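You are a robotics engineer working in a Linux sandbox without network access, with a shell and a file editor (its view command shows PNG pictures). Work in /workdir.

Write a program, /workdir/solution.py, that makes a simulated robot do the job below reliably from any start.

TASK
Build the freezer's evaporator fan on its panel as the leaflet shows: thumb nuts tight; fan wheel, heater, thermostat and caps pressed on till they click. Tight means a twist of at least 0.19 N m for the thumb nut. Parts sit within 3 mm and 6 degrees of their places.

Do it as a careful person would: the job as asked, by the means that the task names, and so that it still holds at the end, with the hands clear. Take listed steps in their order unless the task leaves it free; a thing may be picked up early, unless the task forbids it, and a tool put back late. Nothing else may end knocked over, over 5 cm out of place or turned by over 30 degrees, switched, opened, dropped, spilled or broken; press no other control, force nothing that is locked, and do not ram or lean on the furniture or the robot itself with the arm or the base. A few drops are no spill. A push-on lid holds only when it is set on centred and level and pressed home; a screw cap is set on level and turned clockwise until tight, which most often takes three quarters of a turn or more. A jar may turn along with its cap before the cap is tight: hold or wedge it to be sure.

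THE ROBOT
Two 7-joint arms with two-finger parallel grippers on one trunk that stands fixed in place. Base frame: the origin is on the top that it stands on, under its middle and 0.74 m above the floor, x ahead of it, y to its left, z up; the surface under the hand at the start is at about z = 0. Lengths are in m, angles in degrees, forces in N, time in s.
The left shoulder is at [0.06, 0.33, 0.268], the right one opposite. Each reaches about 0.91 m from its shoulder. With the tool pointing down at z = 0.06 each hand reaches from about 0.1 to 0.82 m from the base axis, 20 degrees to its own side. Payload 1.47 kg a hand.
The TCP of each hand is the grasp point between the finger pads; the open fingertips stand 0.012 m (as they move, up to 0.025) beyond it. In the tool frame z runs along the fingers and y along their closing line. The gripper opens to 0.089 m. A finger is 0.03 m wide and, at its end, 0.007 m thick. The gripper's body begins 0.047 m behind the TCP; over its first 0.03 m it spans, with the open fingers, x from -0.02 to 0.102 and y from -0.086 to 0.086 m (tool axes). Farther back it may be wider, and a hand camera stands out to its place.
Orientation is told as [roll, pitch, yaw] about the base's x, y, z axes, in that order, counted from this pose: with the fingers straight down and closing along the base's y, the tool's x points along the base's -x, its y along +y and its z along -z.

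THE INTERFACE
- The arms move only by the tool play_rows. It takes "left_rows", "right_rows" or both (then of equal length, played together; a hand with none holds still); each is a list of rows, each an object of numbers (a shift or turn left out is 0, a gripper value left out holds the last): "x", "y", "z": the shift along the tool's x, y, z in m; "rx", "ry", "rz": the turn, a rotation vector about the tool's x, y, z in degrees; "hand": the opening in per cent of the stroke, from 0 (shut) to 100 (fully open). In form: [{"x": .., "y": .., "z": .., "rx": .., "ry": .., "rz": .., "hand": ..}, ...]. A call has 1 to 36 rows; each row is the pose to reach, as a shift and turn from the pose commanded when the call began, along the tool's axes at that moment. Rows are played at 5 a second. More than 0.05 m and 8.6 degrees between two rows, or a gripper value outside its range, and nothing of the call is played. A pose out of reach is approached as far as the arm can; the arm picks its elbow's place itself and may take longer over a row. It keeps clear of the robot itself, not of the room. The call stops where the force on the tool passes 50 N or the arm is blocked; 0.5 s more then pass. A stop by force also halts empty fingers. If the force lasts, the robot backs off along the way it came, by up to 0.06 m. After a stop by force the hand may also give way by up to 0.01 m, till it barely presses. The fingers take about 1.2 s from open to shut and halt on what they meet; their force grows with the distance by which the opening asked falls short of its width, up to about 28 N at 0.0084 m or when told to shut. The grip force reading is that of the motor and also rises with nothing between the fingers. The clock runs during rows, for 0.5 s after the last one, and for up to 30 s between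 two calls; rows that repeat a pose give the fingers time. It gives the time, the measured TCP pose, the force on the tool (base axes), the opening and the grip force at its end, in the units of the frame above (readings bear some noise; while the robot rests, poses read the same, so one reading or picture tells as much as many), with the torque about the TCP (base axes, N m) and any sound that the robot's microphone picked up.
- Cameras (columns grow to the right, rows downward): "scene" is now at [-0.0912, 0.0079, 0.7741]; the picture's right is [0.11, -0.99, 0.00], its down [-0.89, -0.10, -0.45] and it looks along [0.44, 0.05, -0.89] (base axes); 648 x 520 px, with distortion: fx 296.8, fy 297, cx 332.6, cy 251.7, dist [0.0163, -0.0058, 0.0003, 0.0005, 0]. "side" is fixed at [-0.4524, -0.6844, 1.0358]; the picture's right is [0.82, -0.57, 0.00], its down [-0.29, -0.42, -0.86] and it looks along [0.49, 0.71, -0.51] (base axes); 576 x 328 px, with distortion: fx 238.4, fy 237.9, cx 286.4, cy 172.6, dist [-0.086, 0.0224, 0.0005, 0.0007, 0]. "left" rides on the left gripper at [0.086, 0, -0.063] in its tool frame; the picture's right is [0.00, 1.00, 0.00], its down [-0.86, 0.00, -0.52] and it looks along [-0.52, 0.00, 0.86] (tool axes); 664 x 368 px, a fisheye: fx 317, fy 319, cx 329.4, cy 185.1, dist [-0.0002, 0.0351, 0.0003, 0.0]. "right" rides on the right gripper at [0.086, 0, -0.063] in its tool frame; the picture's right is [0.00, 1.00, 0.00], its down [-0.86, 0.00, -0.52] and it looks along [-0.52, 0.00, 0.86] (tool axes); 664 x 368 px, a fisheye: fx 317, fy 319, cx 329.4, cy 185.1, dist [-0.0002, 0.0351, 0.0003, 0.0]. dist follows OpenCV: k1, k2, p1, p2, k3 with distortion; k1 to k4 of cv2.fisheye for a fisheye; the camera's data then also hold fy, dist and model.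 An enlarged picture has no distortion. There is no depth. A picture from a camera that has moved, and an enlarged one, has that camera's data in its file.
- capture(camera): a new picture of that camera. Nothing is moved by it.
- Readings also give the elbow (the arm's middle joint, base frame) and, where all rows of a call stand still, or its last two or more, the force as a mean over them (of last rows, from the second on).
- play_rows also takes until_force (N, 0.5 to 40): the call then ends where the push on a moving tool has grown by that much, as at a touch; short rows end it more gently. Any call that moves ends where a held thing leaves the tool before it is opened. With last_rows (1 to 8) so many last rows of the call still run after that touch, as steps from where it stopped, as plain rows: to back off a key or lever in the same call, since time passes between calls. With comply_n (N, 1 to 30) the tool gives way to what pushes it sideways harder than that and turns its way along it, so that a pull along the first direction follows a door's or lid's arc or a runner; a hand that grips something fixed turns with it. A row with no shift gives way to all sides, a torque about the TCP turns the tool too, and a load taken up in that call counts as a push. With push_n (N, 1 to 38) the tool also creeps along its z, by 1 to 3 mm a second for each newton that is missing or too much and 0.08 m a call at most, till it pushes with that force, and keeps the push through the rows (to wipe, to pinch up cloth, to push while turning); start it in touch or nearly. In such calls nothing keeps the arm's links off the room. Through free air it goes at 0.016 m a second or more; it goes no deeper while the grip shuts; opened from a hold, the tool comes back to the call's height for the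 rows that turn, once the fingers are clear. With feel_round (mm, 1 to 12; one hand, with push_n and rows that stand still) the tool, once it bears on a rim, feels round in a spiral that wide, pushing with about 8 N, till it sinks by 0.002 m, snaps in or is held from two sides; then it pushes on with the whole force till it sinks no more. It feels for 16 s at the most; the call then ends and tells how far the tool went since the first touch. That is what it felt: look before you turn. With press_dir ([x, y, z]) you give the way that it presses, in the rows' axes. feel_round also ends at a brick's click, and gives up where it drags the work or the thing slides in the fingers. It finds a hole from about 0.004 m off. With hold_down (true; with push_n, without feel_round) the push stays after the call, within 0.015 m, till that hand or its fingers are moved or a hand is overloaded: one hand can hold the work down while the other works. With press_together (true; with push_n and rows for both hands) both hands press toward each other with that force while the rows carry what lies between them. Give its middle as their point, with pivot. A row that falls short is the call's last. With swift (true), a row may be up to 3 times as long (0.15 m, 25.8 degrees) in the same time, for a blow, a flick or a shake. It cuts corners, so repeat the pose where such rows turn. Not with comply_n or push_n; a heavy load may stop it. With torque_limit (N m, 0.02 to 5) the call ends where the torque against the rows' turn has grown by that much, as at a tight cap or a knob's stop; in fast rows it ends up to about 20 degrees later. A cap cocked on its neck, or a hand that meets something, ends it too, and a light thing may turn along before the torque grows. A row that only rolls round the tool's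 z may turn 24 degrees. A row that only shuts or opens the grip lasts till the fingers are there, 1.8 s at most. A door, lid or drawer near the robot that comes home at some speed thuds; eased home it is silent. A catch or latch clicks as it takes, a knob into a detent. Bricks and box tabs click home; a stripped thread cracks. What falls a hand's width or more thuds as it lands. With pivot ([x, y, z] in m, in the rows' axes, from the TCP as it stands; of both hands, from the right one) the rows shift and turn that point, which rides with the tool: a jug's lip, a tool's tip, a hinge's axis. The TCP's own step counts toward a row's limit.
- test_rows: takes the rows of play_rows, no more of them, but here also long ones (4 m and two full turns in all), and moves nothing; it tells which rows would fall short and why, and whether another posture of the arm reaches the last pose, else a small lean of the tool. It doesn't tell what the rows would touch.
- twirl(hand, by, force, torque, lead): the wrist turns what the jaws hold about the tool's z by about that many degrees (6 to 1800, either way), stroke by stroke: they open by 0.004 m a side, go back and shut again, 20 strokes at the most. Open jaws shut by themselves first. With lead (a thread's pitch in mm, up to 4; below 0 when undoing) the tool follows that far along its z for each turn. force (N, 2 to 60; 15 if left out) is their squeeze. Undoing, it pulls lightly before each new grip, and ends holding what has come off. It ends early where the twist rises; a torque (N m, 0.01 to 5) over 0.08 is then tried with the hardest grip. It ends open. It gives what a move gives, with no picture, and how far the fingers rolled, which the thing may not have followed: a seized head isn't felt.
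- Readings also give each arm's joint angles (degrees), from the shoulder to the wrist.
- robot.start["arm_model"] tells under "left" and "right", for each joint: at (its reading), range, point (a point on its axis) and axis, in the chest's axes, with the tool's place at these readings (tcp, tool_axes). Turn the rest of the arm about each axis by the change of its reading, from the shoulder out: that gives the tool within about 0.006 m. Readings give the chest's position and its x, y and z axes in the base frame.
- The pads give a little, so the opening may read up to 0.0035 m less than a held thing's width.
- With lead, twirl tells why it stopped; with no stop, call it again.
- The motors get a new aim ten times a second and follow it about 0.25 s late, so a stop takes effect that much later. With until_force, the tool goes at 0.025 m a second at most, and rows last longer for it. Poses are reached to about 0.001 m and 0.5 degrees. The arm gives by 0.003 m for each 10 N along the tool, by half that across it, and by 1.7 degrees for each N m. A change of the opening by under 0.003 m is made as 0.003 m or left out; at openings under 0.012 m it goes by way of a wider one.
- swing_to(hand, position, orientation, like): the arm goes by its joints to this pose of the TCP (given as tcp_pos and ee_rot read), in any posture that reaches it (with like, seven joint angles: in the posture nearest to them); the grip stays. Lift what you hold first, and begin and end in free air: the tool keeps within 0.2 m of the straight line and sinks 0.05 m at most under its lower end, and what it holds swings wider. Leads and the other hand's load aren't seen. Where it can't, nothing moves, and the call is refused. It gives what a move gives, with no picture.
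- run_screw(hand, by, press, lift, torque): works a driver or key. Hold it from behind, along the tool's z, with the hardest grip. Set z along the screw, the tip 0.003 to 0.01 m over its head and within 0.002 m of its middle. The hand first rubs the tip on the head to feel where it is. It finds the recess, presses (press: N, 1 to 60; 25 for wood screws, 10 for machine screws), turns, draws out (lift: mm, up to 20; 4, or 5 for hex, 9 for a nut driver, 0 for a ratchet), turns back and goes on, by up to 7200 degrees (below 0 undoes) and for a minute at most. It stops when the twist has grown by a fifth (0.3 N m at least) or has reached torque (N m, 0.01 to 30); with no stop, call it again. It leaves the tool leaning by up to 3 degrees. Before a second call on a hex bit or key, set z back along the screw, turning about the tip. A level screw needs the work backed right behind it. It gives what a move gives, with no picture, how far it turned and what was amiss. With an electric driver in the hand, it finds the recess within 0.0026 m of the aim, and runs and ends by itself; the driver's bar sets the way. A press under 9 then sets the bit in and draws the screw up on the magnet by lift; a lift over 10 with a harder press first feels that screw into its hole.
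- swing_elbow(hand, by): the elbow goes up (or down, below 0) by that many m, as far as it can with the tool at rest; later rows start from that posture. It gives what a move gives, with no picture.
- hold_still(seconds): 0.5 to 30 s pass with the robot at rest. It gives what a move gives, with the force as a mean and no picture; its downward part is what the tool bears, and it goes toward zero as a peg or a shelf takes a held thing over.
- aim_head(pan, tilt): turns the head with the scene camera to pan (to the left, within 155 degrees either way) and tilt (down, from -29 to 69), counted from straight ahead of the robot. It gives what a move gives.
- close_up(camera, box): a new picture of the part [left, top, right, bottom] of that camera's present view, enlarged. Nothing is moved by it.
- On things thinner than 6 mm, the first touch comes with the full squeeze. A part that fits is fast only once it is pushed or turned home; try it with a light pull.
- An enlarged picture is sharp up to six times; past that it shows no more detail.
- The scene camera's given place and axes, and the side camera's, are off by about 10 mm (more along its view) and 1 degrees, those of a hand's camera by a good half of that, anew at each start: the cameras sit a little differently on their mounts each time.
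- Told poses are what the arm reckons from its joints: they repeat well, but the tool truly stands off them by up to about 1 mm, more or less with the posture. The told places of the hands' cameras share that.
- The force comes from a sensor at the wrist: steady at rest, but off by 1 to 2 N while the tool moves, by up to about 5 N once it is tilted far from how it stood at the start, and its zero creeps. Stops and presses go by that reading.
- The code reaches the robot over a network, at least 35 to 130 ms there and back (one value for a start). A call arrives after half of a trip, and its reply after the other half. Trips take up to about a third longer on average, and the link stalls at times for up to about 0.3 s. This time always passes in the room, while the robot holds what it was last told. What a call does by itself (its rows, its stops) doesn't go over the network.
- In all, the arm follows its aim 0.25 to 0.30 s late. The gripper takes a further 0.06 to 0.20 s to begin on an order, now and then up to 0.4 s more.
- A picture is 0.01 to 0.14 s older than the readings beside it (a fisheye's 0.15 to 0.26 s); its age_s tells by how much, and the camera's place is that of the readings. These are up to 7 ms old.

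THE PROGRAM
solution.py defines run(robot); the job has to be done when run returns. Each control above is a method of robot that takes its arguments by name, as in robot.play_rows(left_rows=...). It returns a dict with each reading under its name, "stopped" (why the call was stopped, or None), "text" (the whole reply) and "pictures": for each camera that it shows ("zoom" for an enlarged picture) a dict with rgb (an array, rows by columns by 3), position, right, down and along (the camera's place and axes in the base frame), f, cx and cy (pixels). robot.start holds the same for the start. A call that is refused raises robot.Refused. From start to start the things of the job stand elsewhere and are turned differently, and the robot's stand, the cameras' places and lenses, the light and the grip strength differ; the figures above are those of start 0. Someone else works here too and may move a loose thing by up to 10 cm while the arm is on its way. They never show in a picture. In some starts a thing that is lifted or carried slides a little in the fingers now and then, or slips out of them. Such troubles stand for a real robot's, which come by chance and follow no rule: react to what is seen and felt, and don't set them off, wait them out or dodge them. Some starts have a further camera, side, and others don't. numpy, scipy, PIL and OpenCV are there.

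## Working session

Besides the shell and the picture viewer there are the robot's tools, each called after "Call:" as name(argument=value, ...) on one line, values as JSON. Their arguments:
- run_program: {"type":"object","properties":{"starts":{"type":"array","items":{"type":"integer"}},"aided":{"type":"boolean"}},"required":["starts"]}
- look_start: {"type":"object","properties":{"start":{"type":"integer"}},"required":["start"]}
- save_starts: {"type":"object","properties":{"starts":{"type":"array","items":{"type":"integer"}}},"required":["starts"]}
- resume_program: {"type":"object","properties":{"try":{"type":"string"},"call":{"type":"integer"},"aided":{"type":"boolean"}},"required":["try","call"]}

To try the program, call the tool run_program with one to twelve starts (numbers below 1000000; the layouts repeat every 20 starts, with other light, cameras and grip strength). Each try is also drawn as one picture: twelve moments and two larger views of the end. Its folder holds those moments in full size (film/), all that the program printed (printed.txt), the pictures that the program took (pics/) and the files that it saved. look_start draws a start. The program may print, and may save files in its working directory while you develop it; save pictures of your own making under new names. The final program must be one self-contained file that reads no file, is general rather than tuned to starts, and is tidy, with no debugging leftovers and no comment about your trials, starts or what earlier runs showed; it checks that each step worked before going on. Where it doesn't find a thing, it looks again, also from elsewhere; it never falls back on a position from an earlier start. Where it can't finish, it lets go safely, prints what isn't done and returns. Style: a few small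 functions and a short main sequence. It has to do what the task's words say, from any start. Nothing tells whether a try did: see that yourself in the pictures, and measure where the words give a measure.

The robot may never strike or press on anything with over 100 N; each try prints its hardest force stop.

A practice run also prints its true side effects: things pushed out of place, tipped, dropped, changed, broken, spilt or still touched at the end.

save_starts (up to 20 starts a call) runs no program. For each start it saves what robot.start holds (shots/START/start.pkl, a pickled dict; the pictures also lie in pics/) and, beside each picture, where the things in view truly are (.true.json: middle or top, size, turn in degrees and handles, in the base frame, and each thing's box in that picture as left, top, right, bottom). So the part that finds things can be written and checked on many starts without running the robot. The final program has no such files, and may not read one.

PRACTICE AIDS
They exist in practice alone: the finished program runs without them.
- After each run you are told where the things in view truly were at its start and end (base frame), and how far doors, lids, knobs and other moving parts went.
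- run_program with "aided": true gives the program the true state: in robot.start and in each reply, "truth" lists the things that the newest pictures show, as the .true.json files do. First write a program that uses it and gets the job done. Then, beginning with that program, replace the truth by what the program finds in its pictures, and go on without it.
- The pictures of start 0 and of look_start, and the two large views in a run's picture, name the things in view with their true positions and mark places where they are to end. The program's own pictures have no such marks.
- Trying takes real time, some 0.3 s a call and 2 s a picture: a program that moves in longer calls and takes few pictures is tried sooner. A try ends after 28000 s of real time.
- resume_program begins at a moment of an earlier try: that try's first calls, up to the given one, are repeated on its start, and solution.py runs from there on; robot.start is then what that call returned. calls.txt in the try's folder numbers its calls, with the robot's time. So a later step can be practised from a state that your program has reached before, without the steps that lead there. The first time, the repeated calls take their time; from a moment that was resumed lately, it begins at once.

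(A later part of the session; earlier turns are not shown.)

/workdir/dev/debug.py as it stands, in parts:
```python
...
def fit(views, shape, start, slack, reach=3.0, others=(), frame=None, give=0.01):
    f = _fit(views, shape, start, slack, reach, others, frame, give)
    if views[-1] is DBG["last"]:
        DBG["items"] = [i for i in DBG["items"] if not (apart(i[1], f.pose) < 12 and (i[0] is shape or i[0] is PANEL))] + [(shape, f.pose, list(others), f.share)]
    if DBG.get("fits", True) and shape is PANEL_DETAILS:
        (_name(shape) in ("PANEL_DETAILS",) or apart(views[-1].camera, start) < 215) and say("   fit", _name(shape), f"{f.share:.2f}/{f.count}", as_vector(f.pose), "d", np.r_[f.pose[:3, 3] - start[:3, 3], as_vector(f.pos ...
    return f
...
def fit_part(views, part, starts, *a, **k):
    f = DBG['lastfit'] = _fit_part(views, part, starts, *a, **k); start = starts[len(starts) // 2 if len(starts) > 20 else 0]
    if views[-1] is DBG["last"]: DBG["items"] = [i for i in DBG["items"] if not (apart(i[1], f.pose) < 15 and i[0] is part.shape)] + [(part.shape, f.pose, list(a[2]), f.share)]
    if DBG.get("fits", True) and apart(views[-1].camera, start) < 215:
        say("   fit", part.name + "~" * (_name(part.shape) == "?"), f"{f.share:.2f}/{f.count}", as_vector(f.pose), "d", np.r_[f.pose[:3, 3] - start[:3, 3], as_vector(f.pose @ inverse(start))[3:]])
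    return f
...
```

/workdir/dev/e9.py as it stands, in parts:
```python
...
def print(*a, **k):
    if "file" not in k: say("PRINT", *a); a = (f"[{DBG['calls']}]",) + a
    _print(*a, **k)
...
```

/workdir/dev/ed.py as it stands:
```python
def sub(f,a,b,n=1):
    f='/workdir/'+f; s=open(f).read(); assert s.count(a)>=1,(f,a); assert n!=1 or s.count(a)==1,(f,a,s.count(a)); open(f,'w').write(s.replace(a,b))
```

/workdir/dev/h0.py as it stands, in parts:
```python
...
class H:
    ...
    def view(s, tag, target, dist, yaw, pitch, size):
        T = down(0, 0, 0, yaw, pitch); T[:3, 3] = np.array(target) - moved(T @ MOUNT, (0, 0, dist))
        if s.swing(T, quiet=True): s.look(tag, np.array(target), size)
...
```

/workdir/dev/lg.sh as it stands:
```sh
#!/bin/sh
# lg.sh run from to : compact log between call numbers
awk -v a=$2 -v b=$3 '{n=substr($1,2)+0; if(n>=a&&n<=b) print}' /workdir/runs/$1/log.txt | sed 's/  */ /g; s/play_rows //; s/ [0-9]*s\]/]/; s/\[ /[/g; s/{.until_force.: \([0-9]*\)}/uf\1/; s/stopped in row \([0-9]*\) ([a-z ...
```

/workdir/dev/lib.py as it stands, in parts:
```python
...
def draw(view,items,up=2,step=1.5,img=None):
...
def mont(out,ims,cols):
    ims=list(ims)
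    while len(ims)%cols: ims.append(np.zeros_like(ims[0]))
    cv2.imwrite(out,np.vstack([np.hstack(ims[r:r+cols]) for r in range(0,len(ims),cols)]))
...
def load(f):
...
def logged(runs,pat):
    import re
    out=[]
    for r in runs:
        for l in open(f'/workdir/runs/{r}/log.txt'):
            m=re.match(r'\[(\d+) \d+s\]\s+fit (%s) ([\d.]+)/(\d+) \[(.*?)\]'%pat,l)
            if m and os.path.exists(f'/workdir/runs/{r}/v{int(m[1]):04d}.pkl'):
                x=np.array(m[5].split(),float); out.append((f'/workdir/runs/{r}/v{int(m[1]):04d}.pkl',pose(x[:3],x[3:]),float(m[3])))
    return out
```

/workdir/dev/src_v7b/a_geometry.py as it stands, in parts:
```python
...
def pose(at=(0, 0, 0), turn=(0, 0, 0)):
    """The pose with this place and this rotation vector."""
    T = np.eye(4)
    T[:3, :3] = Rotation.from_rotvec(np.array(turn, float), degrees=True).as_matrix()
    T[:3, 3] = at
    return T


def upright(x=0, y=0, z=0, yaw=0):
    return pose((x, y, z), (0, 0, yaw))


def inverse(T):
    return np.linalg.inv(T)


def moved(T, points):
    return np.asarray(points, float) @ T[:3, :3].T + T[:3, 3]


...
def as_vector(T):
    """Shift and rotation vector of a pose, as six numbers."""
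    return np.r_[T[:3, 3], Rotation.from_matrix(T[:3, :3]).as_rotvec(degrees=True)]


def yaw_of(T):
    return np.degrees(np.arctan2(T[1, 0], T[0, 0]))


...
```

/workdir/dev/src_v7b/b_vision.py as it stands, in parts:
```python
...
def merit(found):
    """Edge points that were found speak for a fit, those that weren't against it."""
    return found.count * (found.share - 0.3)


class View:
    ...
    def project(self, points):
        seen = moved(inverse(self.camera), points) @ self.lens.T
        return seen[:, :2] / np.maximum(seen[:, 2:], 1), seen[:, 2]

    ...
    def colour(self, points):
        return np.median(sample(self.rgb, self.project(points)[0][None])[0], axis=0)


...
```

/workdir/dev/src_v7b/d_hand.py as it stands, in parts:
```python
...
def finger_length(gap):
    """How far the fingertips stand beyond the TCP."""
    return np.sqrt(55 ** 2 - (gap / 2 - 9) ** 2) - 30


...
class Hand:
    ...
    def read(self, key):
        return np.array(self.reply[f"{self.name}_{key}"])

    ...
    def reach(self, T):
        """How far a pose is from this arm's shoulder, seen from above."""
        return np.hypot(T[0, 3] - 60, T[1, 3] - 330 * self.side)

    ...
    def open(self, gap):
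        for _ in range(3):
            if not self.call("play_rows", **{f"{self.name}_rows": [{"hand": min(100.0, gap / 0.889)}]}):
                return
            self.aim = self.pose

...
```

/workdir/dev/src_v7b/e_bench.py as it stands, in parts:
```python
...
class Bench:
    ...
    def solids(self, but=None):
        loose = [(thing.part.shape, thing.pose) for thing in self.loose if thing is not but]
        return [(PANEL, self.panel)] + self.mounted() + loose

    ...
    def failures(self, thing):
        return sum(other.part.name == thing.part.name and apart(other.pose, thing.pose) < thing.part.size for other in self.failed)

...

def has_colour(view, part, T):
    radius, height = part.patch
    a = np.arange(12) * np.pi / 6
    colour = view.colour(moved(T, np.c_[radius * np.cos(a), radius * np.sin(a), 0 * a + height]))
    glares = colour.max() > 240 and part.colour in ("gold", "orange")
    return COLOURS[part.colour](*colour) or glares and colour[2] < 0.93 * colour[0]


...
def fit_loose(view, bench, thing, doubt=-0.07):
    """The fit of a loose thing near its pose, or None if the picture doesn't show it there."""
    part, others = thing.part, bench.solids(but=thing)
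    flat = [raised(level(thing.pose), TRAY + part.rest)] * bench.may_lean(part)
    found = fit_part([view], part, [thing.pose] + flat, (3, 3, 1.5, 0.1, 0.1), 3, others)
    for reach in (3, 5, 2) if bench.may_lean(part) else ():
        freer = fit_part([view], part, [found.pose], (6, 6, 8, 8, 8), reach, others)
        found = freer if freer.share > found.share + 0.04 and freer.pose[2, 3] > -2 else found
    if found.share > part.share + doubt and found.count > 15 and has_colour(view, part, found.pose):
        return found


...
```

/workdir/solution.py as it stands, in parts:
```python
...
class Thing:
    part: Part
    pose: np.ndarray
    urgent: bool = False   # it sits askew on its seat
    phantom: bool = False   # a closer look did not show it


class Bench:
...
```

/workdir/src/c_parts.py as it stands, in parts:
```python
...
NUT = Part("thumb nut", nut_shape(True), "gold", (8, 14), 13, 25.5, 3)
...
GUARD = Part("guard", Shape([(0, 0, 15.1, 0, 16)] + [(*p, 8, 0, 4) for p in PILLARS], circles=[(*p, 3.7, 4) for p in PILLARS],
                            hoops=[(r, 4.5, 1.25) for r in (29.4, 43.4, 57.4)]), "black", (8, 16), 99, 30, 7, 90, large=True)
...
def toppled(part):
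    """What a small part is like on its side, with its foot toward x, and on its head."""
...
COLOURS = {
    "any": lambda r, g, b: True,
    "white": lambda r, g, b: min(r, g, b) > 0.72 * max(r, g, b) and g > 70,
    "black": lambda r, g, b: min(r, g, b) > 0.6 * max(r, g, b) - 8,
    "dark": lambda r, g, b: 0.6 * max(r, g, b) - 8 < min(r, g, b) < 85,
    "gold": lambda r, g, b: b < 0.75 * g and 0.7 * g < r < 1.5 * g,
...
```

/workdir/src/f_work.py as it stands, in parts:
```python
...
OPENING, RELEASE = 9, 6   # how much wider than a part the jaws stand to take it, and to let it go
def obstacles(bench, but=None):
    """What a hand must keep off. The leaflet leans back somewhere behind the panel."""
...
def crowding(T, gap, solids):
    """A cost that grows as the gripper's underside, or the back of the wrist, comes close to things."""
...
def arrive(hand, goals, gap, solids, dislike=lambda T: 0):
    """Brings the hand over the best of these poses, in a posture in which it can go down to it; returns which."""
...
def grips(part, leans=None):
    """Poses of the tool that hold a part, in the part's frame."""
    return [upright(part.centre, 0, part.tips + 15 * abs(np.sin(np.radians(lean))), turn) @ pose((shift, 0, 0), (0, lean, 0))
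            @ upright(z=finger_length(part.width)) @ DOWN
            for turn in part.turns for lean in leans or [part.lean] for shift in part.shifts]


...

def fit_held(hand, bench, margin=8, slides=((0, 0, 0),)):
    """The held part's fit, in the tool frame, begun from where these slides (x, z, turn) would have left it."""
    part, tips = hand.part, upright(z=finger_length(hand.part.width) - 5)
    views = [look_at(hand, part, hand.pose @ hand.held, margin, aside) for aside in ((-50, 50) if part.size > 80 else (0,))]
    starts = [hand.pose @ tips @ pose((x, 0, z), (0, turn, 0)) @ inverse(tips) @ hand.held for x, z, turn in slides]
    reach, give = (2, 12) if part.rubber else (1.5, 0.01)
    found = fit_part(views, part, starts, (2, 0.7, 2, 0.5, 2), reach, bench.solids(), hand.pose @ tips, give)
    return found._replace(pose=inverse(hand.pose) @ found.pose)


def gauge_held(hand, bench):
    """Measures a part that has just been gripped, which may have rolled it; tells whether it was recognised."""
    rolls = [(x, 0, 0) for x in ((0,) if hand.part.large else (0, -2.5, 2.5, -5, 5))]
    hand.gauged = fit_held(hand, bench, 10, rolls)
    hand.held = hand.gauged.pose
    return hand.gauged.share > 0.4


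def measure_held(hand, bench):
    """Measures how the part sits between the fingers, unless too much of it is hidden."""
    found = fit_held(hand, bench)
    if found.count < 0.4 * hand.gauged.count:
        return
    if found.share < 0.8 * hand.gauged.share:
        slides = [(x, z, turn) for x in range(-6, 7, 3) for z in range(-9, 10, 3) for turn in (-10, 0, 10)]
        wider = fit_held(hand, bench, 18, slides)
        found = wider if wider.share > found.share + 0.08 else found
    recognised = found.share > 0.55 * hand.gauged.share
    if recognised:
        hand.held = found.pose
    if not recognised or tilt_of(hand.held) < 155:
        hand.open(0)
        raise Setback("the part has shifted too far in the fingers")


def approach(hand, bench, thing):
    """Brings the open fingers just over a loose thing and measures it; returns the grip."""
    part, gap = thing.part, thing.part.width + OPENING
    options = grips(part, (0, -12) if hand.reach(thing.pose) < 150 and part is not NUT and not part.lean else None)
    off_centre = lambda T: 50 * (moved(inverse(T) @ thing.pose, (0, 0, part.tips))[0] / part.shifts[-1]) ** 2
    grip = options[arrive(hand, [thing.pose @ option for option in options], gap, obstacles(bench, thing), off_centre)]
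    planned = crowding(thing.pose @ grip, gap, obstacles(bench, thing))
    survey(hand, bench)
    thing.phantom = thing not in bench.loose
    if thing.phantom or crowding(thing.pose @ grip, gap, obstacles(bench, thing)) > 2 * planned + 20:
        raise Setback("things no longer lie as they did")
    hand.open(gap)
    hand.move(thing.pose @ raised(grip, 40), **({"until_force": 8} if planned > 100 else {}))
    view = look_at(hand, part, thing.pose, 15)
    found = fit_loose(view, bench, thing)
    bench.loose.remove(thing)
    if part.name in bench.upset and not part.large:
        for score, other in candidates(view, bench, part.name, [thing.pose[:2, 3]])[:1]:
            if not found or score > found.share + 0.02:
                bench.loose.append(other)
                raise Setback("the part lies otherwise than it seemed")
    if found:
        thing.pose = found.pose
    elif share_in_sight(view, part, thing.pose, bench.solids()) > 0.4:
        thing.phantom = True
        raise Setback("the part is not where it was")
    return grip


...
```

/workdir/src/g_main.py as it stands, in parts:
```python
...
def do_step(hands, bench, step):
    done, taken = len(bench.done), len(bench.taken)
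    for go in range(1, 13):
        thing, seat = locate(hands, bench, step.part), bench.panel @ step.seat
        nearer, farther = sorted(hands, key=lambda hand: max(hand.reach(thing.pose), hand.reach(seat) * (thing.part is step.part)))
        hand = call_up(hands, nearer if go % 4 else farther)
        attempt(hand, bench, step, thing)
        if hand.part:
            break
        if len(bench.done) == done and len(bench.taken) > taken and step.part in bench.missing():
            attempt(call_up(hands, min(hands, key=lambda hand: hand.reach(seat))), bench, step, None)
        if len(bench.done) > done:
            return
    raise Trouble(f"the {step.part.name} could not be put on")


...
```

```bash
cd /workdir; sh dev/lg.sh 037_start41 295 423 150 | grep -v "fit thumb nut~* 0.[0-4]" | head -150
```

```text
[295] [316.9 442. 234.5] [0.3, 0.0, -90.0] F [-0.7, 0.2, 0.0] gap 0.0 heard: thud r5 the held thing left the tool
[295] PRINT thumb nut: the part slipped out of the fingers
[296] [316.6 442. 245. ] [0.2, 0.0, -90.0] F [-0.4, -0.5, -0.1] gap 0.0 
[297] SEEN thumb nut lean -20 period 360 0.66@[317. 457. 4.]
[298] swing_to [314.9 452.1 245. ] [0.2, 0.0, -92.0] F [-0.2, 0.0, -0.1] gap 0.0 [-26 -39 0 148 0 71 62]
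[299] CROWD 2
[301] [315. 452.1 244.9] [0.2, 0.0, -92.0] F [-0.3, -0.4, 0.1] gap 22.9 
[302] [314.7 451.1 70.8] [0.0, -0.1, -91.5] F [-0.3, -0.3, 0.6] gap 22.9 
[303] fit thumb nut~ 0.93/444 [316.78 456.26 3.45 0.29 -0.01 178.06] d [-0.77 -0.38 -0.13 0.01 0.19 -0.27]
[303] fit thumb nut~ 0.93/444 [316.78 456.26 3.46 0.29 -0.01 178.06] d [-0.77 -0.37 -0.54 0.01 0.19 -3.12]
[303] fit thumb nut~ 0.75/372 [316.75 456.44 3.74 0.01 0.18 -1.98] d [-0.8 -0.2 -0.26 0.01 0.18 -3.15]
[303] SEEN thumb nut lean -20 period 360 0.93@[317. 456. 3.] 0.75@[317. 456. 4.]
[304] uf6 [314.6 451.6 29.9] [-0.1, -0.2, -92.0] F [-0.3, -0.1, 0.3] gap 22.9 
[305] [314.6 451.7 30. ] [-0.1, -0.2, -92.0] F [-0.6, 0.0, 0.3] gap 14.1 
[306] fit thumb nut~ 0.95/345 [316.64 456.12 2.91 0.63 -0.03 177.19] d [-0.13 -0.13 -0.55 0.02 0.22 -0.86]
[307] uf9 [314.7 451.5 50.5] [0.0, -0.2, -92.0] F [-0.1, 0.0, -0.3] gap 14.1 
[308] [314.2 451. 245. ] [-0.1, -0.2, -92.0] F [-0.3, -0.1, -0.5] gap 14.1 
[309] swing_to [379.5 393.7 245. ] [0.0, -0.1, 166.2] F [-0.6, 0.1, -0.3] gap 14.1 [-11 -29 0 141 0 68 -25]
[310] CROWD 0
[311] [379.5 394.1 75.7] [0.0, -0.1, 166.3] F [-0.5, 0.1, 0.0] gap 14.1 
[312] uf4 [379.7 394.1 30.2] [0.0, -0.1, 166.3] F [-0.9, 0.0, 1.3] gap 14.1 r26 TOUCH
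[313] [379.7 394.1 30.1] [0.0, -0.1, 166.3] F [-0.5, 0.0, 0.5] gap 19.6 
[314] [379.4 394. 54.6] [0.0, 0.0, 166.3] F [-0.5, -0.2, -0.1] gap 19.6 
[315] [378.6 394. 245. ] [0.0, 0.0, 166.4] F [-0.5, -0.1, 0.1] gap 19.6 
[316] swing_to [383.6 391.2 244.7] [0.0, -0.1, -179.8] F [-0.5, -0.1, 0.2] gap 19.6 [-10 -28 0 141 0 68 -10]
[318] [383.6 391.2 244.7] [0.0, -0.1, -179.8] F [-0.5, -0.3, 0.0] gap 34.4 
[319] swing_to [256.5 52.2 244.9] [-0.1, 0.0, 143.1] F [-0.6, -0.2, -0.1] gap 34.4 [53 -26 2 139 1 67 17]
[320] CROWD 20
[321] fit P 0.80/585 [211.28 42.03 -0.01 -0.06 0.04 13. ] d [0.14 -0.06 0.74 -0.02 -0.04 0. ]
[322] [256. 52.8 141.2] [-0.1, -0.1, 143.2] F [-0.6, -0.2, 0.0] gap 34.4 
[323] uf5 [256.4 52.9 129.7] [-0.1, 0.0, 143.2] F [-0.4, -0.1, 0.1] gap 34.4 
[324] fit P 0.82/425 [211.85 42.35 0.02 -0.06 0.02 13.09] d [0.57 0.32 0.03 -0. -0.02 0.09]
[325] SEATED thumb nut none
[325] PRINT thumb nut: the part is not on its seat
[326] [255.6 52.8 244.8] [-0.1, 0.1, 143.2] F [-0.7, -0.1, -0.1] gap 34.4 
[328] swing_to [330.2 330. 245.3] [0.1, -0.2, 90.1] F [-0.7, -0.2, -0.1] gap 34.4 [1 -42 -1 149 -1 72 -89]
[329] SEEN thumb nut lean -20 period 360 0.91@[384. 391. 3.] 0.53@[384. 391. 3.]
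[330] swing_to [382.8 386.8 244.7] [0.0, -20.1, 77.2] F [-1.0, -0.1, 0.1] gap 34.4 [-32 -39 30 148 -1 60 -109]
[331] CROWD 0
[333] [382.7 386.6 244.7] [-0.1, -20.1, 77.2] F [-1.2, -0.1, 0.2] gap 34.4 
[334] [382.8 387.1 72.3] [0.0, -20.1, 76.3] F [-1.0, -0.1, 0.2] gap 34.4 
[335] fit thumb nut~ 0.95/313 [384.15 392.65 2.05 0.02 -0.03 76.5 ] d [0.8 0.62 -0.48 0.02 -0. 0.37]
[335] fit thumb nut~ 0.95/313 [384.14 392.6 2.08 0.01 -0.02 76.52] d [0.79 2.07 -1.92 0.02 -0. -1.13]
[335] fit thumb nut~ 0.59/461 [384.13 392.63 2.06 0.04 0.03 -103.66] d [0.78 2.1 -1.94 0.04 -0.01 -1.31]
[335] SEEN thumb nut lean -20 period 360 0.95@[384. 393. 2.] 0.59@[384. 393. 2.]
[336] uf6 [383. 388.2 32.3] [0.0, -20.1, 76.3] F [-0.4, -0.3, 1.4] gap 34.4 r10 TOUCH
[337] [382.5 388.3 32.8] [-0.1, -20.1, 76.4] F [-0.4, 0.5, 2.1] gap 23.7 
[338] fit thumb nut~ 0.84/288 [383.54 392.89 2.19 0.24 -0.19 76.3 ] d [-0.61 0.24 0.15 0.25 0.01 -0.21]
[339] uf9 [382.9 387.9 52.2] [0.0, -20.0, 76.3] F [-0.8, -0.2, -0.5] gap 23.7 
[340] [382.3 388.4 245.5] [0.0, -20.0, 76.3] F [-0.8, -0.1, -0.5] gap 23.7 
[341] swing_to [376.1 419.4 245.1] [-0.2, 60.1, 105.2] F [-0.9, -0.8, -0.1] gap 23.7 [42 -66 -78 139 -3 70 -91]
[342] CROWD 9
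[343] [375.5 418.9 58.8] [-0.2, 60.0, 105.2] F [-1.0, -0.8, -0.4] gap 23.7 
[344] uf4 [375.7 419. 29.6] [-0.2, 60.0, 105.3] F [-1.0, -0.7, 0.6] gap 23.7 r17 TOUCH
[345] [375.7 419.7 29.6] [-0.2, 60.0, 105.3] F [-0.7, -0.8, 0.1] gap 31.8 
[346] [375.7 419.4 54.5] [-0.2, 60.0, 105.3] F [-0.8, -0.8, 0.2] gap 31.8 
[347] [375.7 419.2 245.7] [-0.2, 59.9, 105.3] F [-0.8, -0.8, -0.2] gap 31.8 
[348] swing_to [383.7 390.8 244.2] [0.0, 0.0, 180.0] F [-0.6, -0.3, 0.2] gap 31.8 [-10 -28 0 141 0 67 -10]
[349] SEEN thumb nut lean 0 period 0 0.85@[381. 401. 4.] 0.85@[381. 401. 4.]
[350] swing_to [239.6 519.9 299.9] [0.0, 0.2, 180.0] F [-0.4, -0.3, 0.2] gap 31.8 [-48 -44 1 142 1 82 -47]
[350] PRINT thumb nut: the arm can't get there
[351] swing_to [380.9 400.8 245.4] [-0.2, 0.1, -165.2] F [-0.5, 0.0, 0.2] gap 31.8 [-12 -29 0 141 0 68 3]
[352] CROWD 0
[353] PRINT thumb nut: things no longer lie as they did
[355] [380.7 401. 244.6] [-0.2, 0.1, -165.1] F [-0.7, 0.0, 0.2] gap 34.8 
[356] swing_to [256.6 52.1 244.9] [0.1, -0.1, 143.1] F [-0.5, 0.0, 0.0] gap 34.8 [53 -26 2 139 1 67 17]
[357] CROWD 20
[358] fit P 0.81/580 [212.1 41.41 -0. -0.03 -0.04 13.08] d [0.15 -0.06 0.76 -0.02 -0.04 0. ]
[359] [256.9 52.3 141.1] [0.2, -0.2, 143.1] F [-0.4, -0.4, 0.5] gap 34.8 
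[360] uf5 [257.3 51.8 129.4] [0.2, -0.1, 143.1] F [-0.5, -0.3, 0.1] gap 34.8 
[361] fit P 0.85/447 [211.8 42.06 0. -0.1 -0.02 13.07] d [-0.3 0.65 0.01 -0.08 0.01 -0. ]
[362] SEATED thumb nut none
[362] PRINT thumb nut: the part is not on its seat
[363] [256.5 51.9 245. ] [-0.1, 0.0, 143.1] F [-0.2, -0.1, 0.0] gap 34.8 
[365] swing_to [329.8 330. 244.5] [0.1, 0.0, 90.0] F [-0.5, -0.1, 0.0] gap 34.8 [1 -42 -1 149 -1 72 -89]
[366] SEEN thumb nut lean 0 period 0 0.90@[381. 402. 4.] 0.90@[381. 402. 4.]
[366] SEEN thumb nut lean -20 period 360 0.51@[381. 403. 3.]
[367] swing_to [380.6 401.9 244.9] [-0.2, -0.1, -164.9] F [-0.2, -0.1, -0.1] gap 34.8 [-12 -28 0 141 0 68 3]
[368] CROWD 0
[369] PRINT thumb nut: things no longer lie as they did
[370] SEEN thumb nut lean -20 period 360 0.53@[439. 302. 4.]
[371] swing_to [438.5 301.7 244.9] [0.1, -0.1, 178.1] F [-0.1, 0.3, 0.1] gap 34.8 [4 -18 0 132 0 66 2]
[372] CROWD 147
[373] SEEN thumb nut lean 0 period 0 0.69@[381. 402. 4.] 0.66@[381. 402. 4.]
[373] PRINT thumb nut: things no longer lie as they did
[374] swing_to [240. 519.9 299.9] [-0.1, 0.2, -180.0] F [-0.3, -0.2, 0.1] gap 34.8 [-48 -44 1 142 1 82 -47]
[374] PRINT thumb nut: the arm can't get there
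[375] swing_to [381.3 401.3 245. ] [-0.3, 0.0, -165.1] F [-0.8, 0.3, 0.4] gap 34.8 [-12 -28 0 141 0 68 3]
[376] CROWD 0
[377] PRINT thumb nut: things no longer lie as they did
[379] [381.4 401.5 245. ] [0.1, -0.1, -165.0] F [-0.5, 0.4, 0.2] gap 34.8 
[380] swing_to [256.3 52.2 244.7] [0.1, 0.1, 143.0] F [-0.1, 0.2, 0.1] gap 34.8 [53 -26 2 139 1 67 17]
[381] CROWD 20
[382] fit P 0.80/587 [211.42 41.93 0.06 -0.06 0.03 13.02] d [0.15 -0.06 0.8 -0.02 -0.04 0. ]
[383] [255.7 52.7 140.6] [0.1, 0.0, 143.1] F [-0.2, 0.1, -0.1] gap 34.8 
[384] uf5 [256.3 52.1 129.9] [0.1, 0.1, 143.1] F [-0.3, 0.0, 0.2] gap 34.8 
[385] fit P 0.83/455 [211.86 42.16 0.01 -0.06 0.01 13.11] d [0.43 0.23 -0.04 0. -0.02 0.09]
[386] SEATED thumb nut none
[386] PRINT thumb nut: the part is not on its seat
[387] [256. 52.5 245.1] [0.1, 0.2, 143.1] F [-0.5, 0.5, -0.1] gap 34.8 
[389] swing_to [329.4 330.7 244.6] [0.1, 0.2, 89.8] F [-0.5, 0.1, 0.1] gap 34.8 [2 -42 -1 149 -1 72 -90]
[390] SEEN thumb nut lean 0 period 0 0.79@[381. 402. 4.] 0.79@[381. 402. 4.]
[391] swing_to [380.3 402. 245.4] [0.1, -0.1, -165.0] F [-0.5, 0.1, -0.2] gap 34.8 [-13 -28 0 141 0 68 2]
[392] CROWD 0
[393] PRINT thumb nut: things no longer lie as they did
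[395] [380.2 401.8 245.4] [0.1, -0.1, -165.1] F [-0.5, 0.2, -0.3] gap 34.8 
[396] swing_to [256.2 52.6 245.3] [0.0, 0.0, 143.1] F [-0.3, 0.4, 0.2] gap 34.8 [53 -26 2 139 1 67 17]
[397] CROWD 20
[398] fit P 0.81/582 [211.72 41.87 0.06 -0.06 -0.04 13.08] d [0.15 -0.06 0.71 -0.02 -0.03 0. ]
[399] [256.1 52.9 140.9] [0.0, -0.1, 143.1] F [-0.3, 0.4, -0.1] gap 34.8 
[400] uf5 [256.6 52.4 129.9] [0.1, 0.0, 143.1] F [-0.3, 0.5, 0.0] gap 34.8 
[401] fit P 0.84/447 [211.93 42.11 0.03 -0.13 0.02 13.08] d [0.21 0.24 -0.04 -0.07 0.05 -0. ]
[402] SEATED thumb nut none
[402] PRINT thumb nut: the part is not on its seat
[403] [256.5 52.7 245.5] [0.1, 0.0, 143.1] F [-0.2, 0.6, -0.1] gap 34.8 
[405] swing_to [329.7 330.2 245.2] [0.1, -0.1, 90.3] F [-0.3, 0.2, -0.4] gap 34.8 [1 -42 -1 149 -1 72 -89]
[406] SEEN thumb nut lean 0 period 0 0.80@[381. 402. 4.] 0.80@[381. 402. 4.]
[407] swing_to [380.6 402.1 245. ] [-0.2, -0.2, -165.0] F [-0.2, 0.4, -0.3] gap 34.8 [-12 -28 0 141 0 68 3]
[408] CROWD 0
[409] PRINT thumb nut: things no longer lie as they did
[411] [380.5 402. 245.1] [-0.3, -0.1, -165.1] F [0.1, 0.3, 0.0] gap 34.8 
[412] swing_to [256.6 52.6 244.8] [-0.1, 0.1, 143.2] F [0.0, 0.2, -0.2] gap 34.8 [53 -26 2 139 1 67 17]
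[413] CROWD 20
[414] fit P 0.81/588 [212.29 42.93 -0.32 -0. -0.06 13.03] d [0.14 -0.04 0.71 -0.01 -0.04 0. ]
[415] [256.5 53.5 140.8] [0.0, 0.0, 143.3] F [-0.1, 0.6, 0.0] gap 34.8 
[416] uf5 [257.1 53. 129.7] [0.0, 0.1, 143.3] F [0.1, 0.5, -0.4] gap 34.8 
[417] fit P 0.84/435 [212.06 42.24 0.03 -0.06 -0.03 13.11] d [-0.23 -0.68 0.35 -0.07 0.02 0.07]
[418] SEATED thumb nut none
[418] PRINT thumb nut: the part is not on its seat
[419] [256.6 53.7 245.6] [0.0, 0.1, 143.3] F [0.0, 0.4, -0.4] gap 34.8 
[421] swing_to [329.5 330.2 245. ] [0.0, 0.2, 90.3] F [0.0, 0.5, -0.4] gap 34.8 [1 -42 -1 149 -1 72 -89]
[422] SEEN thumb nut lean 0 period 0 0.76@[381. 402. 4.] 0.76@[381. 402. 4.]
[423] swing_to [239.8 520.1 300.6] [0.0, 0.0, -179.8] F [0.5, 0.4, -0.6] gap 34.8 [-48 -44 1 141 1 82 -47]
[423] PRINT thumb nut: the arm can't get there
[423] PRINT Stopped: the thumb nut could not be put on. Not put on: thumb nut, fan wheel, thermostat, heater, grommet, grommet, grommet, grommet, guar
[423] END cpu 155
```

```bash
cd /workdir; sh dev/lg.sh 036_start45 660 729 150 | head -90
```

```text
[661] fit guard 0.69/1114 [426.68 -239.96 4.17 -0.02 -0.01 0.64] d [-0.03 0.04 -0.57 0.08 -0.13 -0.16]
[662] uf9 [426.4 -240. 56.7] [-0.2, 0.0, -164.3] F [0.5, 0.0, -1.4] gap 30.8 
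[663] [426.8 -239.8 245. ] [-0.2, -0.1, -164.3] F [1.1, 0.0, -1.2] gap 30.5 
[664] swing_to [411.5 72.6 244.6] [0.0, 0.2, -160.6] F [0.9, 0.0, -1.7] gap 30.5 [47 12 2 100 -1 68 30]
[665] CROWD 0
[667] fit guard 0.59/1121 [411.47 72.64 210.73 -0.46 1.12 4.44] d [-0.14 -0.03 -1.85 -0.36 1.36 -0. ]
[668] fit P 0.69/306 [411.68 73.45 -0.31 0.15 0.11 -175.39] d [-0.31 -0.1 0.41 -0.06 0.14 -0.01]
[669] [411.1 72.7 206.1] [-0.2, 1.2, -160.5] F [0.7, 0.3, -1.1] gap 30.5 
[671] fit guard 0.67/1130 [411.82 73.13 171.84 0.56 -0.93 4.47] d [0.23 0.08 -0.39 0.58 -1.12 -0.07]
[672] fit P 0.67/295 [411.25 73.35 -0.32 0. -0.04 -175.27] d [-0.43 -0.1 -0.01 -0.1 0.09 0.12]
[673] uf6 [411.5 73. 183.3] [0.0, 0.1, -160.1] F [0.7, 0.0, -1.4] gap 30.5 
[675] fit guard 0.67/1129 [411.62 73.09 149.01 0.05 0.09 4.94] d [-0.02 -0.01 -0.02 0.01 0.02 0.06]
[676] fit P 0.70/242 [411.41 73.55 -0.34 -0.08 0.11 -175.36] d [0.16 0.21 -0.02 0.1 0.06 -0.09]
[677] uf6 [411.6 73.3 180.2] [0.0, 0.1, -160.6] F [0.8, 0.3, -1.5] gap 30.5 
[678] uf6 [412. 74.2 180.3] [0.0, 0.1, -160.6] F [0.7, 0.3, -0.5] gap 30.5 r6 TOUCH
[679] [410.6 72.3 182.7] [0.0, 0.1, -160.1] F [0.7, 0.1, -1.3] gap 30.5 
[681] fit guard 0.68/1129 [410.74 72.39 148.46 -0.02 0.02 4.97] d [0.02 -0. 0.05 -0.07 -0.07 0.04]
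[682] fit P 0.69/245 [411.32 73.46 -0.4 -0.04 0.05 -175.35] d [-0.1 -0.09 -0.06 -0.04 -0.03 0.01]
[683] uf6 [410.6 72.3 180.3] [0.0, 0.1, -160.1] F [0.8, 0.3, -0.9] gap 30.5 
[684] uf6 [410.8 72.6 180.3] [0.0, 0.1, -160.1] F [0.6, 0.3, -0.6] gap 30.5 r4 TOUCH
[685] [411.6 73.3 183. ] [0.0, 0.1, -160.6] F [1.0, -0.3, -1.4] gap 30.5 
[687] fit guard 0.67/1130 [411.73 73.38 148.75 -0.05 0.05 4.49] d [-0.01 -0.01 -0.01 -0.03 0.03 0.01]
[688] fit P 0.71/238 [411.36 73.3 -0.25 -0.06 0.08 -175.36] d [0.05 -0.16 0.15 0.02 0.01 -0.02]
[689] uf6 [410.6 73.2 180.2] [0.0, 0.1, -160.6] F [0.8, -0.3, -1.4] gap 30.5 
[690] uf6 [411. 73.5 180.1] [0.0, 0.1, -160.6] F [1.0, 0.1, -0.1] gap 30.5 r7 TOUCH
[691] [409.8 72.2 183.5] [0.0, 0.1, -160.6] F [0.8, 0.1, -1.4] gap 30.5 
[693] fit guard 0.67/1130 [409.93 72.29 149.25 -0.02 0.01 4.48] d [0.01 0. 0. 0.03 -0.03 -0. ]
[694] fit P 0.68/247 [411.56 73.46 -0.16 -0.05 0.04 -175.33] d [0.19 0.16 0.09 -0.02 -0.01 0.04]
[695] uf6 [411.8 72.3 180.6] [0.0, 0.1, -160.6] F [1.1, 0.0, -1.1] gap 30.5 
[696] uf6 [412.1 73. 180.4] [-0.1, 0.1, -160.6] F [0.6, 0.2, -0.1] gap 30.5 r6 TOUCH
[697] [412.1 73.1 182.7] [-0.1, 0.1, -160.1] F [1.2, -0.1, -1.8] gap 30.5 
[699] fit guard 0.67/1129 [412.21 73.24 148.47 0.01 0.06 5.07] d [-0. -0.01 0.02 -0.06 0.02 0.08]
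[700] fit P 0.68/239 [411.14 73.61 -0.24 -0.1 0.13 -175.36] d [-0.41 0.15 -0.08 0.06 0.03 -0.03]
[701] uf6 [410.3 71.8 180.1] [0.0, 0.1, -160.1] F [1.1, -0.3, -1.0] gap 30.5 
[702] uf6 [411. 72.8 180.1] [-0.1, 0.1, -160.1] F [0.9, 0.0, -0.9] gap 30.5 r6 TOUCH
[703] [410.7 71.9 182.9] [-0.6, 0.2, -160.6] F [1.2, -0.1, -1.7] gap 30.5 
[705] fit guard 0.67/1126 [410.77 72.34 148.68 0.49 0.1 4.64] d [-0. 0. 0. -0.03 -0.02 0.07]
[706] fit P 0.66/248 [411.37 73.47 -0.25 -0.13 0.16 -175.34] d [0.22 -0.14 -0.02 0.02 0.02 0.02]
[707] uf6 [411.3 72.9 180.6] [-0.5, 0.2, -160.6] F [0.9, 0.0, -0.7] gap 30.5 
[708] uf6 [411.6 73.5 180.1] [-0.1, 0.3, -160.7] F [1.1, -0.3, 0.3] gap 30.5 r6 TOUCH
[709] [411.7 73.2 183.1] [-0.6, -0.1, -160.7] F [1.3, 0.5, -1.2] gap 30.5 
[711] fit guard 0.69/1127 [411.57 73.57 148.88 0.32 0.54 4.56] d [-0.03 -0.02 0. -0.09 0.15 0.02]
[712] fit P 0.69/239 [411.8 73.3 -0.18 -0.01 0.12 -175.37] d [0.43 -0.17 0.08 -0.02 -0.08 -0.03]
[713] uf6 [412.4 72. 180.8] [-0.5, 0.3, -160.7] F [1.1, -0.3, -1.2] gap 30.5 
[714] uf6 [412.6 72.8 180.2] [-0.3, 0.5, -160.7] F [0.7, -0.3, 0.2] gap 30.5 r7 TOUCH
[715] [411.6 71.6 182.6] [-0.4, 0.0, -160.7] F [1.1, -0.2, -0.6] gap 30.5 
[717] fit guard 0.69/1130 [411.54 71.8 148.38 -0.02 0.51 4.6 ] d [-0.02 -0.07 0. -0.18 0.11 0.04]
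[718] fit P 0.70/244 [411.56 73.77 -0.34 0. 0.17 -175.34] d [-0.24 0.46 -0.17 0.03 -0.01 0.02]
[719] uf6 [410.3 72.9 180.7] [-0.4, 0.0, -160.7] F [1.0, 0.2, -1.0] gap 30.5 
[720] uf6 [410.5 72.9 180.3] [-0.3, 0.3, -160.8] F [0.7, -0.3, 0.4] gap 30.5 r6 TOUCH
[721] [410.5 73.6 182.9] [-0.8, 0.4, -160.4] F [1.0, 0.1, -1.2] gap 30.5 
[723] fit guard 0.67/1126 [410.64 74.12 148.72 0.42 0.01 4.8 ] d [0.05 0.02 0.04 -0.05 -0.24 -0.1 ]
[724] fit P 0.70/240 [411.56 73.3 -0.27 -0. 0.12 -175.36] d [0. -0.47 0.07 -0.03 0. -0.02]
[725] uf6 [409.5 72.7 180.5] [-0.8, 0.3, -160.4] F [0.9, -0.3, -0.9] gap 30.5 
[726] uf6 [409.8 73. 180.2] [-0.6, 0.5, -160.4] F [0.7, 0.1, 0.9] gap 30.5 r6 TOUCH
[727] [409.5 72.1 182.5] [-0.8, 0.4, -160.4] F [0.9, 0.1, -1.2] gap 30.5 
[729] fit guard 0.68/1127 [409.61 72.6 148.3 0.36 0.12 4.95] d [-0.03 -0.02 -0.02 -0.06 0.11 0.14]
```

```bash
cd /workdir; cat > /tmp/t7.py <<'E'
__name__='x'; exec(open('dev/lib.py').read())
def col(view,part,T):
    radius, height = part.patch
    a = np.arange(12) * np.pi / 6
    return view.colour(moved(T, np.c_[radius * np.cos(a), radius * np.sin(a), 0 * a + height])).astype(int)
ims=[]
for n,at in ((317,(384,391)),(349,(381,402)),(353,(381,402)),(366,(381,402)),(369,(381,402)),(373,(381,402))):
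    v=load('runs/037_start41/v%04d.pkl'%n); p=v.project(np.array([[*at,15.]]))[0][0].astype(int)
    part=NUT if n>317 else toppled(NUT)[0]
    f=fit_part([v],part,[upright(*at,4,76)],(3,3,1.5,.1,.1),3,[])
    print(n,f.share,f.count,as_vector(f.pose),col(v,part,f.pose),has_colour(v,part,f.pose))
    im=v.rgb[...,::-1].astype(np.uint8)[p[1]-60:p[1]+60,p[0]-60:p[0]+60]; ims.append(cv2.resize(im,None,fx=3,fy=3,interpolation=cv2.INTER_CUBIC))
mont('viz/a.png',ims,3)
E
python3 /tmp/t7.py
```

```text
317 0.575 80 [384.34 390.59   3.67  -0.     0.    78.07] [203 188 107] True
349 0.8723404255319149 47 [381.09 401.21   4.08  -0.     0.    76.  ] [238 241 197] True
353 0.8043478260869565 46 [380.7  401.52   3.94   0.     0.    76.  ] [247 251 249] False
366 0.9148936170212766 47 [380.56 401.96   3.89   0.    -0.    76.  ] [140 124  43] True
369 0.8043478260869565 46 [380.44 401.56   4.02   0.     0.    76.  ] [254 254 252] False
373 0.7446808510638298 47 [381.34 401.94   3.71  -0.    -0.    76.  ] [176 151  55] True
```

View /workdir/viz/a.png

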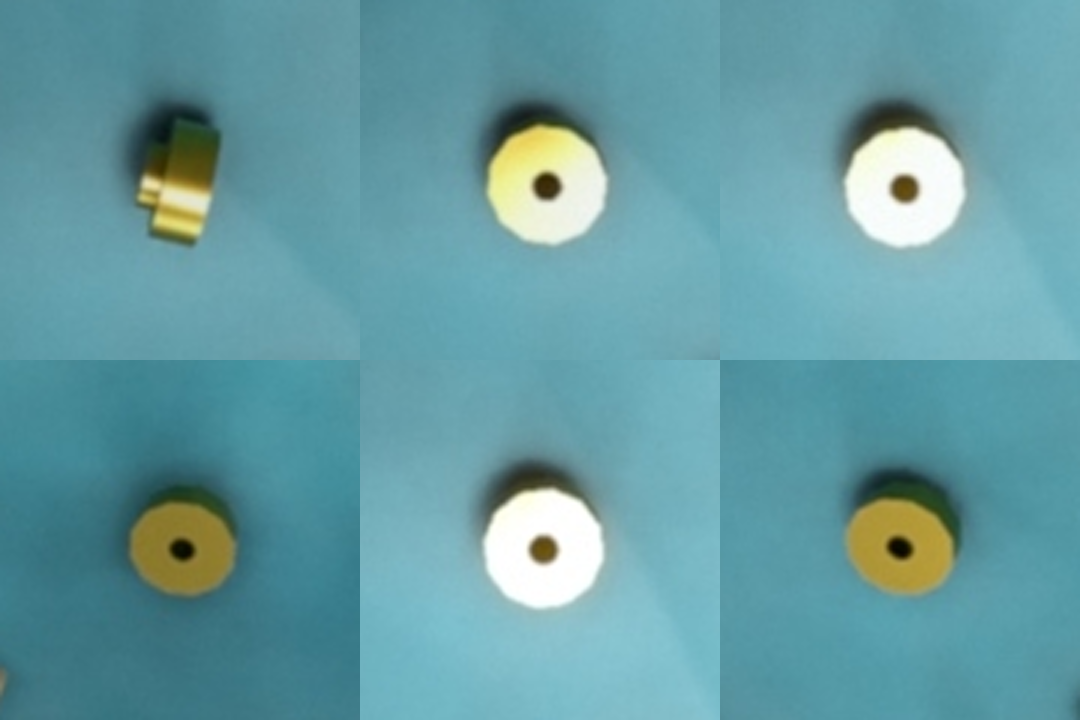

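```bash
cd /workdir; python3 - <<'E'
exec(open('dev/ed.py').read())
sub('src/e_bench.py','''def has_colour(view, part, T):
    radius''','''def has_colour(view, part, T, known=False):
    """Whether a part's top has its colour. Glare bleaches it: that passes for a thing that is known to be there."""
    radius''')
sub('src/e_bench.py','''    glares = colour.max() > 240 and part.colour in ("gold", "orange")
    return COLOURS[part.colour](*colour) or glares and colour[2] < 0.93 * colour[0]
''','''    tinged = part.colour in ("gold", "orange") and colour[2] < 0.93 * colour[0]
    return COLOURS[part.colour](*colour) or colour.max() > 240 and (known or tinged)
''')
sub('src/e_bench.py','has_colour(view, part, found.pose):','has_colour(view, part, found.pose, thing in bench.loose):')
sub('src/e_bench.py','''    phantom: bool = False   # a closer look did not show it
''','''    phantom: bool = False   # a closer look did not show it
    heading: tuple = (0, 0, 0)   # the tool's x axis when the hand came for it
''')
sub('src/f_work.py','''    part, gap = thing.part, thing.part.width + OPENING
    options = grips(part, (0, -12) if hand.reach(thing.pose) < 150 and part is not NUT and not part.lean else None)
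    off_centre = lambda T: 50 * (moved(inverse(T) @ thing.pose, (0, 0, part.tips))[0] / part.shifts[-1]) ** 2
    grip = options[arrive(hand, [thing.pose @ option for option in options], gap, obstacles(bench, thing), off_centre)]
    planned = crowding(thing.pose @ grip, gap, obstacles(bench, thing))
''','''    def dislike(T):
        off_centre = moved(inverse(T) @ thing.pose, (0, 0, part.tips))[0] / part.shifts[-1]
        return 50 * off_centre ** 2 + 10 * sum(T[:3, 0] @ other.heading > 0.8 for other in bench.failures(thing))

    part, gap = thing.part, thing.part.width + OPENING
    options = grips(part, (0, -12) if hand.reach(thing.pose) < 150 and part is not NUT and not part.lean else None)
    grip = options[arrive(hand, [thing.pose @ option for option in options], gap, obstacles(bench, thing), dislike)]
    planned, thing.heading = crowding(thing.pose @ grip, gap, obstacles(bench, thing)), hand.pose[:3, 0]
''')
sub('src/g_main.py','range(1, 13)','range(1, 16)')
E
cat > /tmp/t8.py <<'E'
__name__='x'; exec(open('dev/lib.py').read())
import time
for run,ns in (('036_start45',(661,667,671,675,729,777,783,791)),):
  for n in ns:
    vs=[load(f'runs/{run}/v{k:04d}.pkl') for k in (n-1,n)]; v=vs[1]; tips=upright(z=finger_length(30)-5)
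    T=v.held[0][1]; out=[]; t=time.time()
    for spin in (0,2,-2,4,-4,8,-8):
        f=fit(vs,GUARD.shape,T@upright(yaw=spin),(2,.7,2,.5,2,170/99),1.5,v.bench.solids(),v.tool@tips)
        out.append(f"{spin}:{f.share:.3f}/{f.count} {yaw_of(inverse(T)@f.pose):.1f}")
    print(n,' | '.join(out),f'{(time.time()-t)/7:.2f}s')
    if n==675: mont('viz/a.png',[draw(w,[(GUARD.shape,T)],1) for w in vs],2)
E
python3 /tmp/t8.py
```

```text
661 0:0.692/1114 -0.2 | 2:0.636/1114 2.7 | -2:0.626/1124 -1.6 | 4:0.650/1100 4.4 | -4:0.622/1125 -4.4 | 8:0.611/1082 8.0 | -8:0.614/1135 -7.3 0.18s
667 0:0.592/1121 0.0 | 2:0.627/1112 2.8 | -2:0.581/1130 -1.6 | 4:0.639/1110 3.1 | -4:0.582/1126 -4.7 | 8:0.606/1075 8.8 | -8:0.563/1150 -8.0 0.19s
671 0:0.673/1130 -0.1 | 2:0.728/1116 2.6 | -2:0.658/1131 -1.9 | 4:0.681/1111 3.3 | -4:0.657/1130 -4.7 | 8:0.677/1091 7.3 | -8:0.643/1156 -8.2 0.18s
675 0:0.681/1130 0.1 | 2:0.718/1112 2.8 | -2:0.660/1131 -1.8 | 4:0.704/1114 3.3 | -4:0.654/1132 -3.9 | 8:0.687/1091 7.4 | -8:0.642/1158 -8.2 0.18s
729 0:0.686/1127 0.1 | 2:0.714/1116 2.9 | -2:0.664/1129 -1.5 | 4:0.719/1112 3.2 | -4:0.668/1132 -3.9 | 8:0.685/1087 7.4 | -8:0.660/1132 -7.4 0.17s
777 0:0.692/1116 -0.1 | 2:0.660/1115 2.7 | -2:0.616/1129 -1.5 | 4:0.630/1105 4.5 | -4:0.579/1132 -4.4 | 8:0.598/1085 7.7 | -8:0.625/1131 -7.4 0.17s
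783 0:0.685/1115 -0.1 | 2:0.663/1116 1.4 | -2:0.643/1131 -2.7 | 4:0.639/1107 3.9 | -4:0.634/1131 -4.4 | 8:0.664/1094 7.3 | -8:0.634/1130 -7.3 0.17s
791 0:0.701/1116 0.3 | 2:0.671/1115 1.1 | -2:0.650/1131 -2.5 | 4:0.649/1107 3.9 | -4:0.633/1135 -3.5 | 8:0.665/1092 7.5 | -8:0.636/1129 -7.0 0.17s
```

View /workdir/viz/a.png

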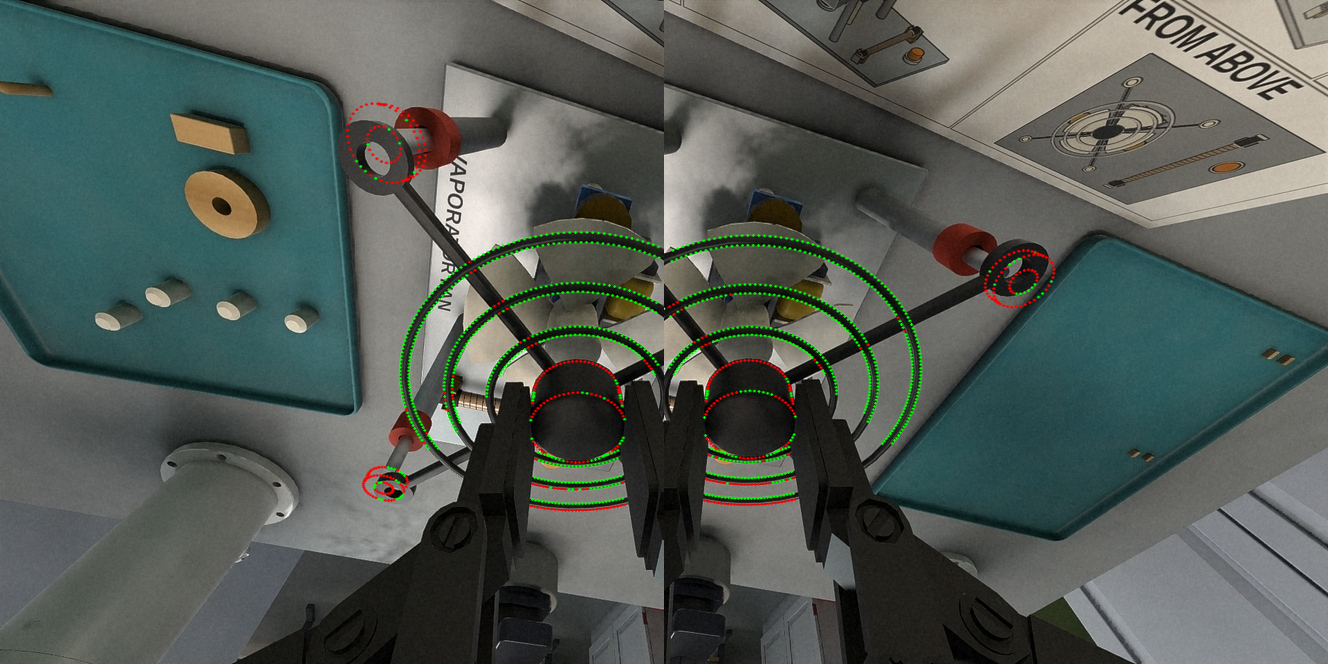

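```bash
cd /workdir; python3 - <<'E'
exec(open('dev/ed.py').read())
sub('src/f_work.py','''def fit_held(hand, bench, margin=8, slides=((0, 0, 0),)):
    """The held part's fit, in the tool frame, begun from where these slides (x, z, turn) would have left it."""''','''def fit_held(hand, bench, margin, slides):
    """The held part's fit, in the tool frame, begun from where these slides between the fingertips would have left it."""''')
sub('src/f_work.py','''[hand.pose @ tips @ pose((x, 0, z), (0, turn, 0)) @ inverse(tips) @ hand.held for x, z, turn in slides]''','''[hand.pose @ tips @ slide @ inverse(tips) @ hand.held for slide in slides]''')
sub('src/f_work.py','''rolls = [(x, 0, 0) for x in''','''rolls = [upright(x) for x in''')
sub('src/f_work.py','''    found = fit_held(hand, bench)
''','''    found = fit_held(hand, bench, 8, [upright(yaw=twist) for twist in ((0, 2, -2, 4, -4) if hand.part is GUARD else (0,))])
''')
sub('src/f_work.py','''slides = [(x, z, turn) for x in''','''slides = [pose((x, 0, z), (0, turn, 0)) for x in''')
E
cat > /tmp/t8.py <<'E'
__name__='x'; exec(open('dev/lib.py').read())
import re
for d in sorted(glob.glob('runs/03[46]_start*')):
  L=open(d+'/log.txt').read(); 
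  if '===== 15' not in L: continue
  L=L[L.index('===== 15'):L.index('===== 16')]
  ns=[int(m) for m in re.findall(r'\[(\d+) \d+s\]\s+fit guard [\d.]+/\d+ \[\s*\S+\s+\S+\s+[12]\d\d\.',L)][:3]; out=[]
  for n in ns:
    vs=[load(f'{d}/v{k:04d}.pkl') for k in (n-1,n)]; v=vs[1]; tips=upright(z=finger_length(30)-5)
    if not v.held: continue
    T=v.held[0][1]
    fs=[fit(vs,GUARD.shape,T@upright(yaw=spin),(2,.7,2,.5,2,170/99),1.5,v.bench.solids(),v.tool@tips) for spin in (0,2,-2,4,-4)]
    b=max(fs,key=merit); oth=[merit(f) for f in fs if abs(yaw_of(inverse(b.pose)@f.pose))>0.8]
    out.append(f"{yaw_of(inverse(fs[0].pose)@b.pose):.1f} ({merit(b):.0f}/{max(oth+[0]):.0f})")
  print(d[5:],*out)
E
python3 /tmp/t8.py
```

```text
034_start20 -0.0 (420/393) 0.0 (418/400) 0.0 (423/407)
034_start23 -0.0 (505/472) -0.0 (527/461) -0.0 (506/455)
034_start24 0.0 (507/483) -0.0 (524/495) 0.0 (507/481)
034_start25 0.0 (406/391) -0.0 (404/361) -0.0 (408/364)
034_start26 0.0 (421/411) 0.0 (429/412) 1.6 (418/416)
034_start27 -0.0 (476/433) -0.0 (442/425) 0.0 (428/415)
034_start29 -0.0 (436/431) -0.0 (456/428) -0.0 (438/418)
034_start30 -0.0 (479/460) -0.0 (500/463) 0.0 (481/453)
034_start32 -4.2 (138/107) -4.2 (137/108) -0.0 (529/509)
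034_start33 0.0 (491/433) -0.0 (500/428) 0.0 (473/401)
034_start34 -0.0 (488/425) 0.0 (521/469) -0.0 (516/470)
034_start35 0.0 (526/434) -0.0 (525/447) 0.0 (538/432)
036_start36 -0.0 (464/407) 0.0 (465/416) 0.0 (456/383)
036_start37 0.0 (454/438) -0.0 (486/468) 0.0 (477/458)
036_start38 -0.0 (463/451) -0.0 (472/455) -0.0 (484/452)
036_start39 0.0 (512/378) 0.0 (525/390) -0.0 (521/395)
036_start42 -0.0 (463/438) -0.0 (475/452) 0.0 (488/459)
036_start43 0.0 (507/446) -0.0 (522/448) 0.0 (504/432)
036_start44 -0.0 (506/489) 0.0 (494/491) 0.0 (497/486)
036_start45 3.0 (376/328) 2.7 (478/422) 2.7 (464/430)
036_start49 0.0 (530/467) -0.0 (504/438) 0.0 (513/451)
036_start51 0.0 (510/485) 0.0 (508/484) 0.0 (514/485)
036_start59 -0.0 (477/401) 0.0 (498/438) -0.0 (510/467)
```

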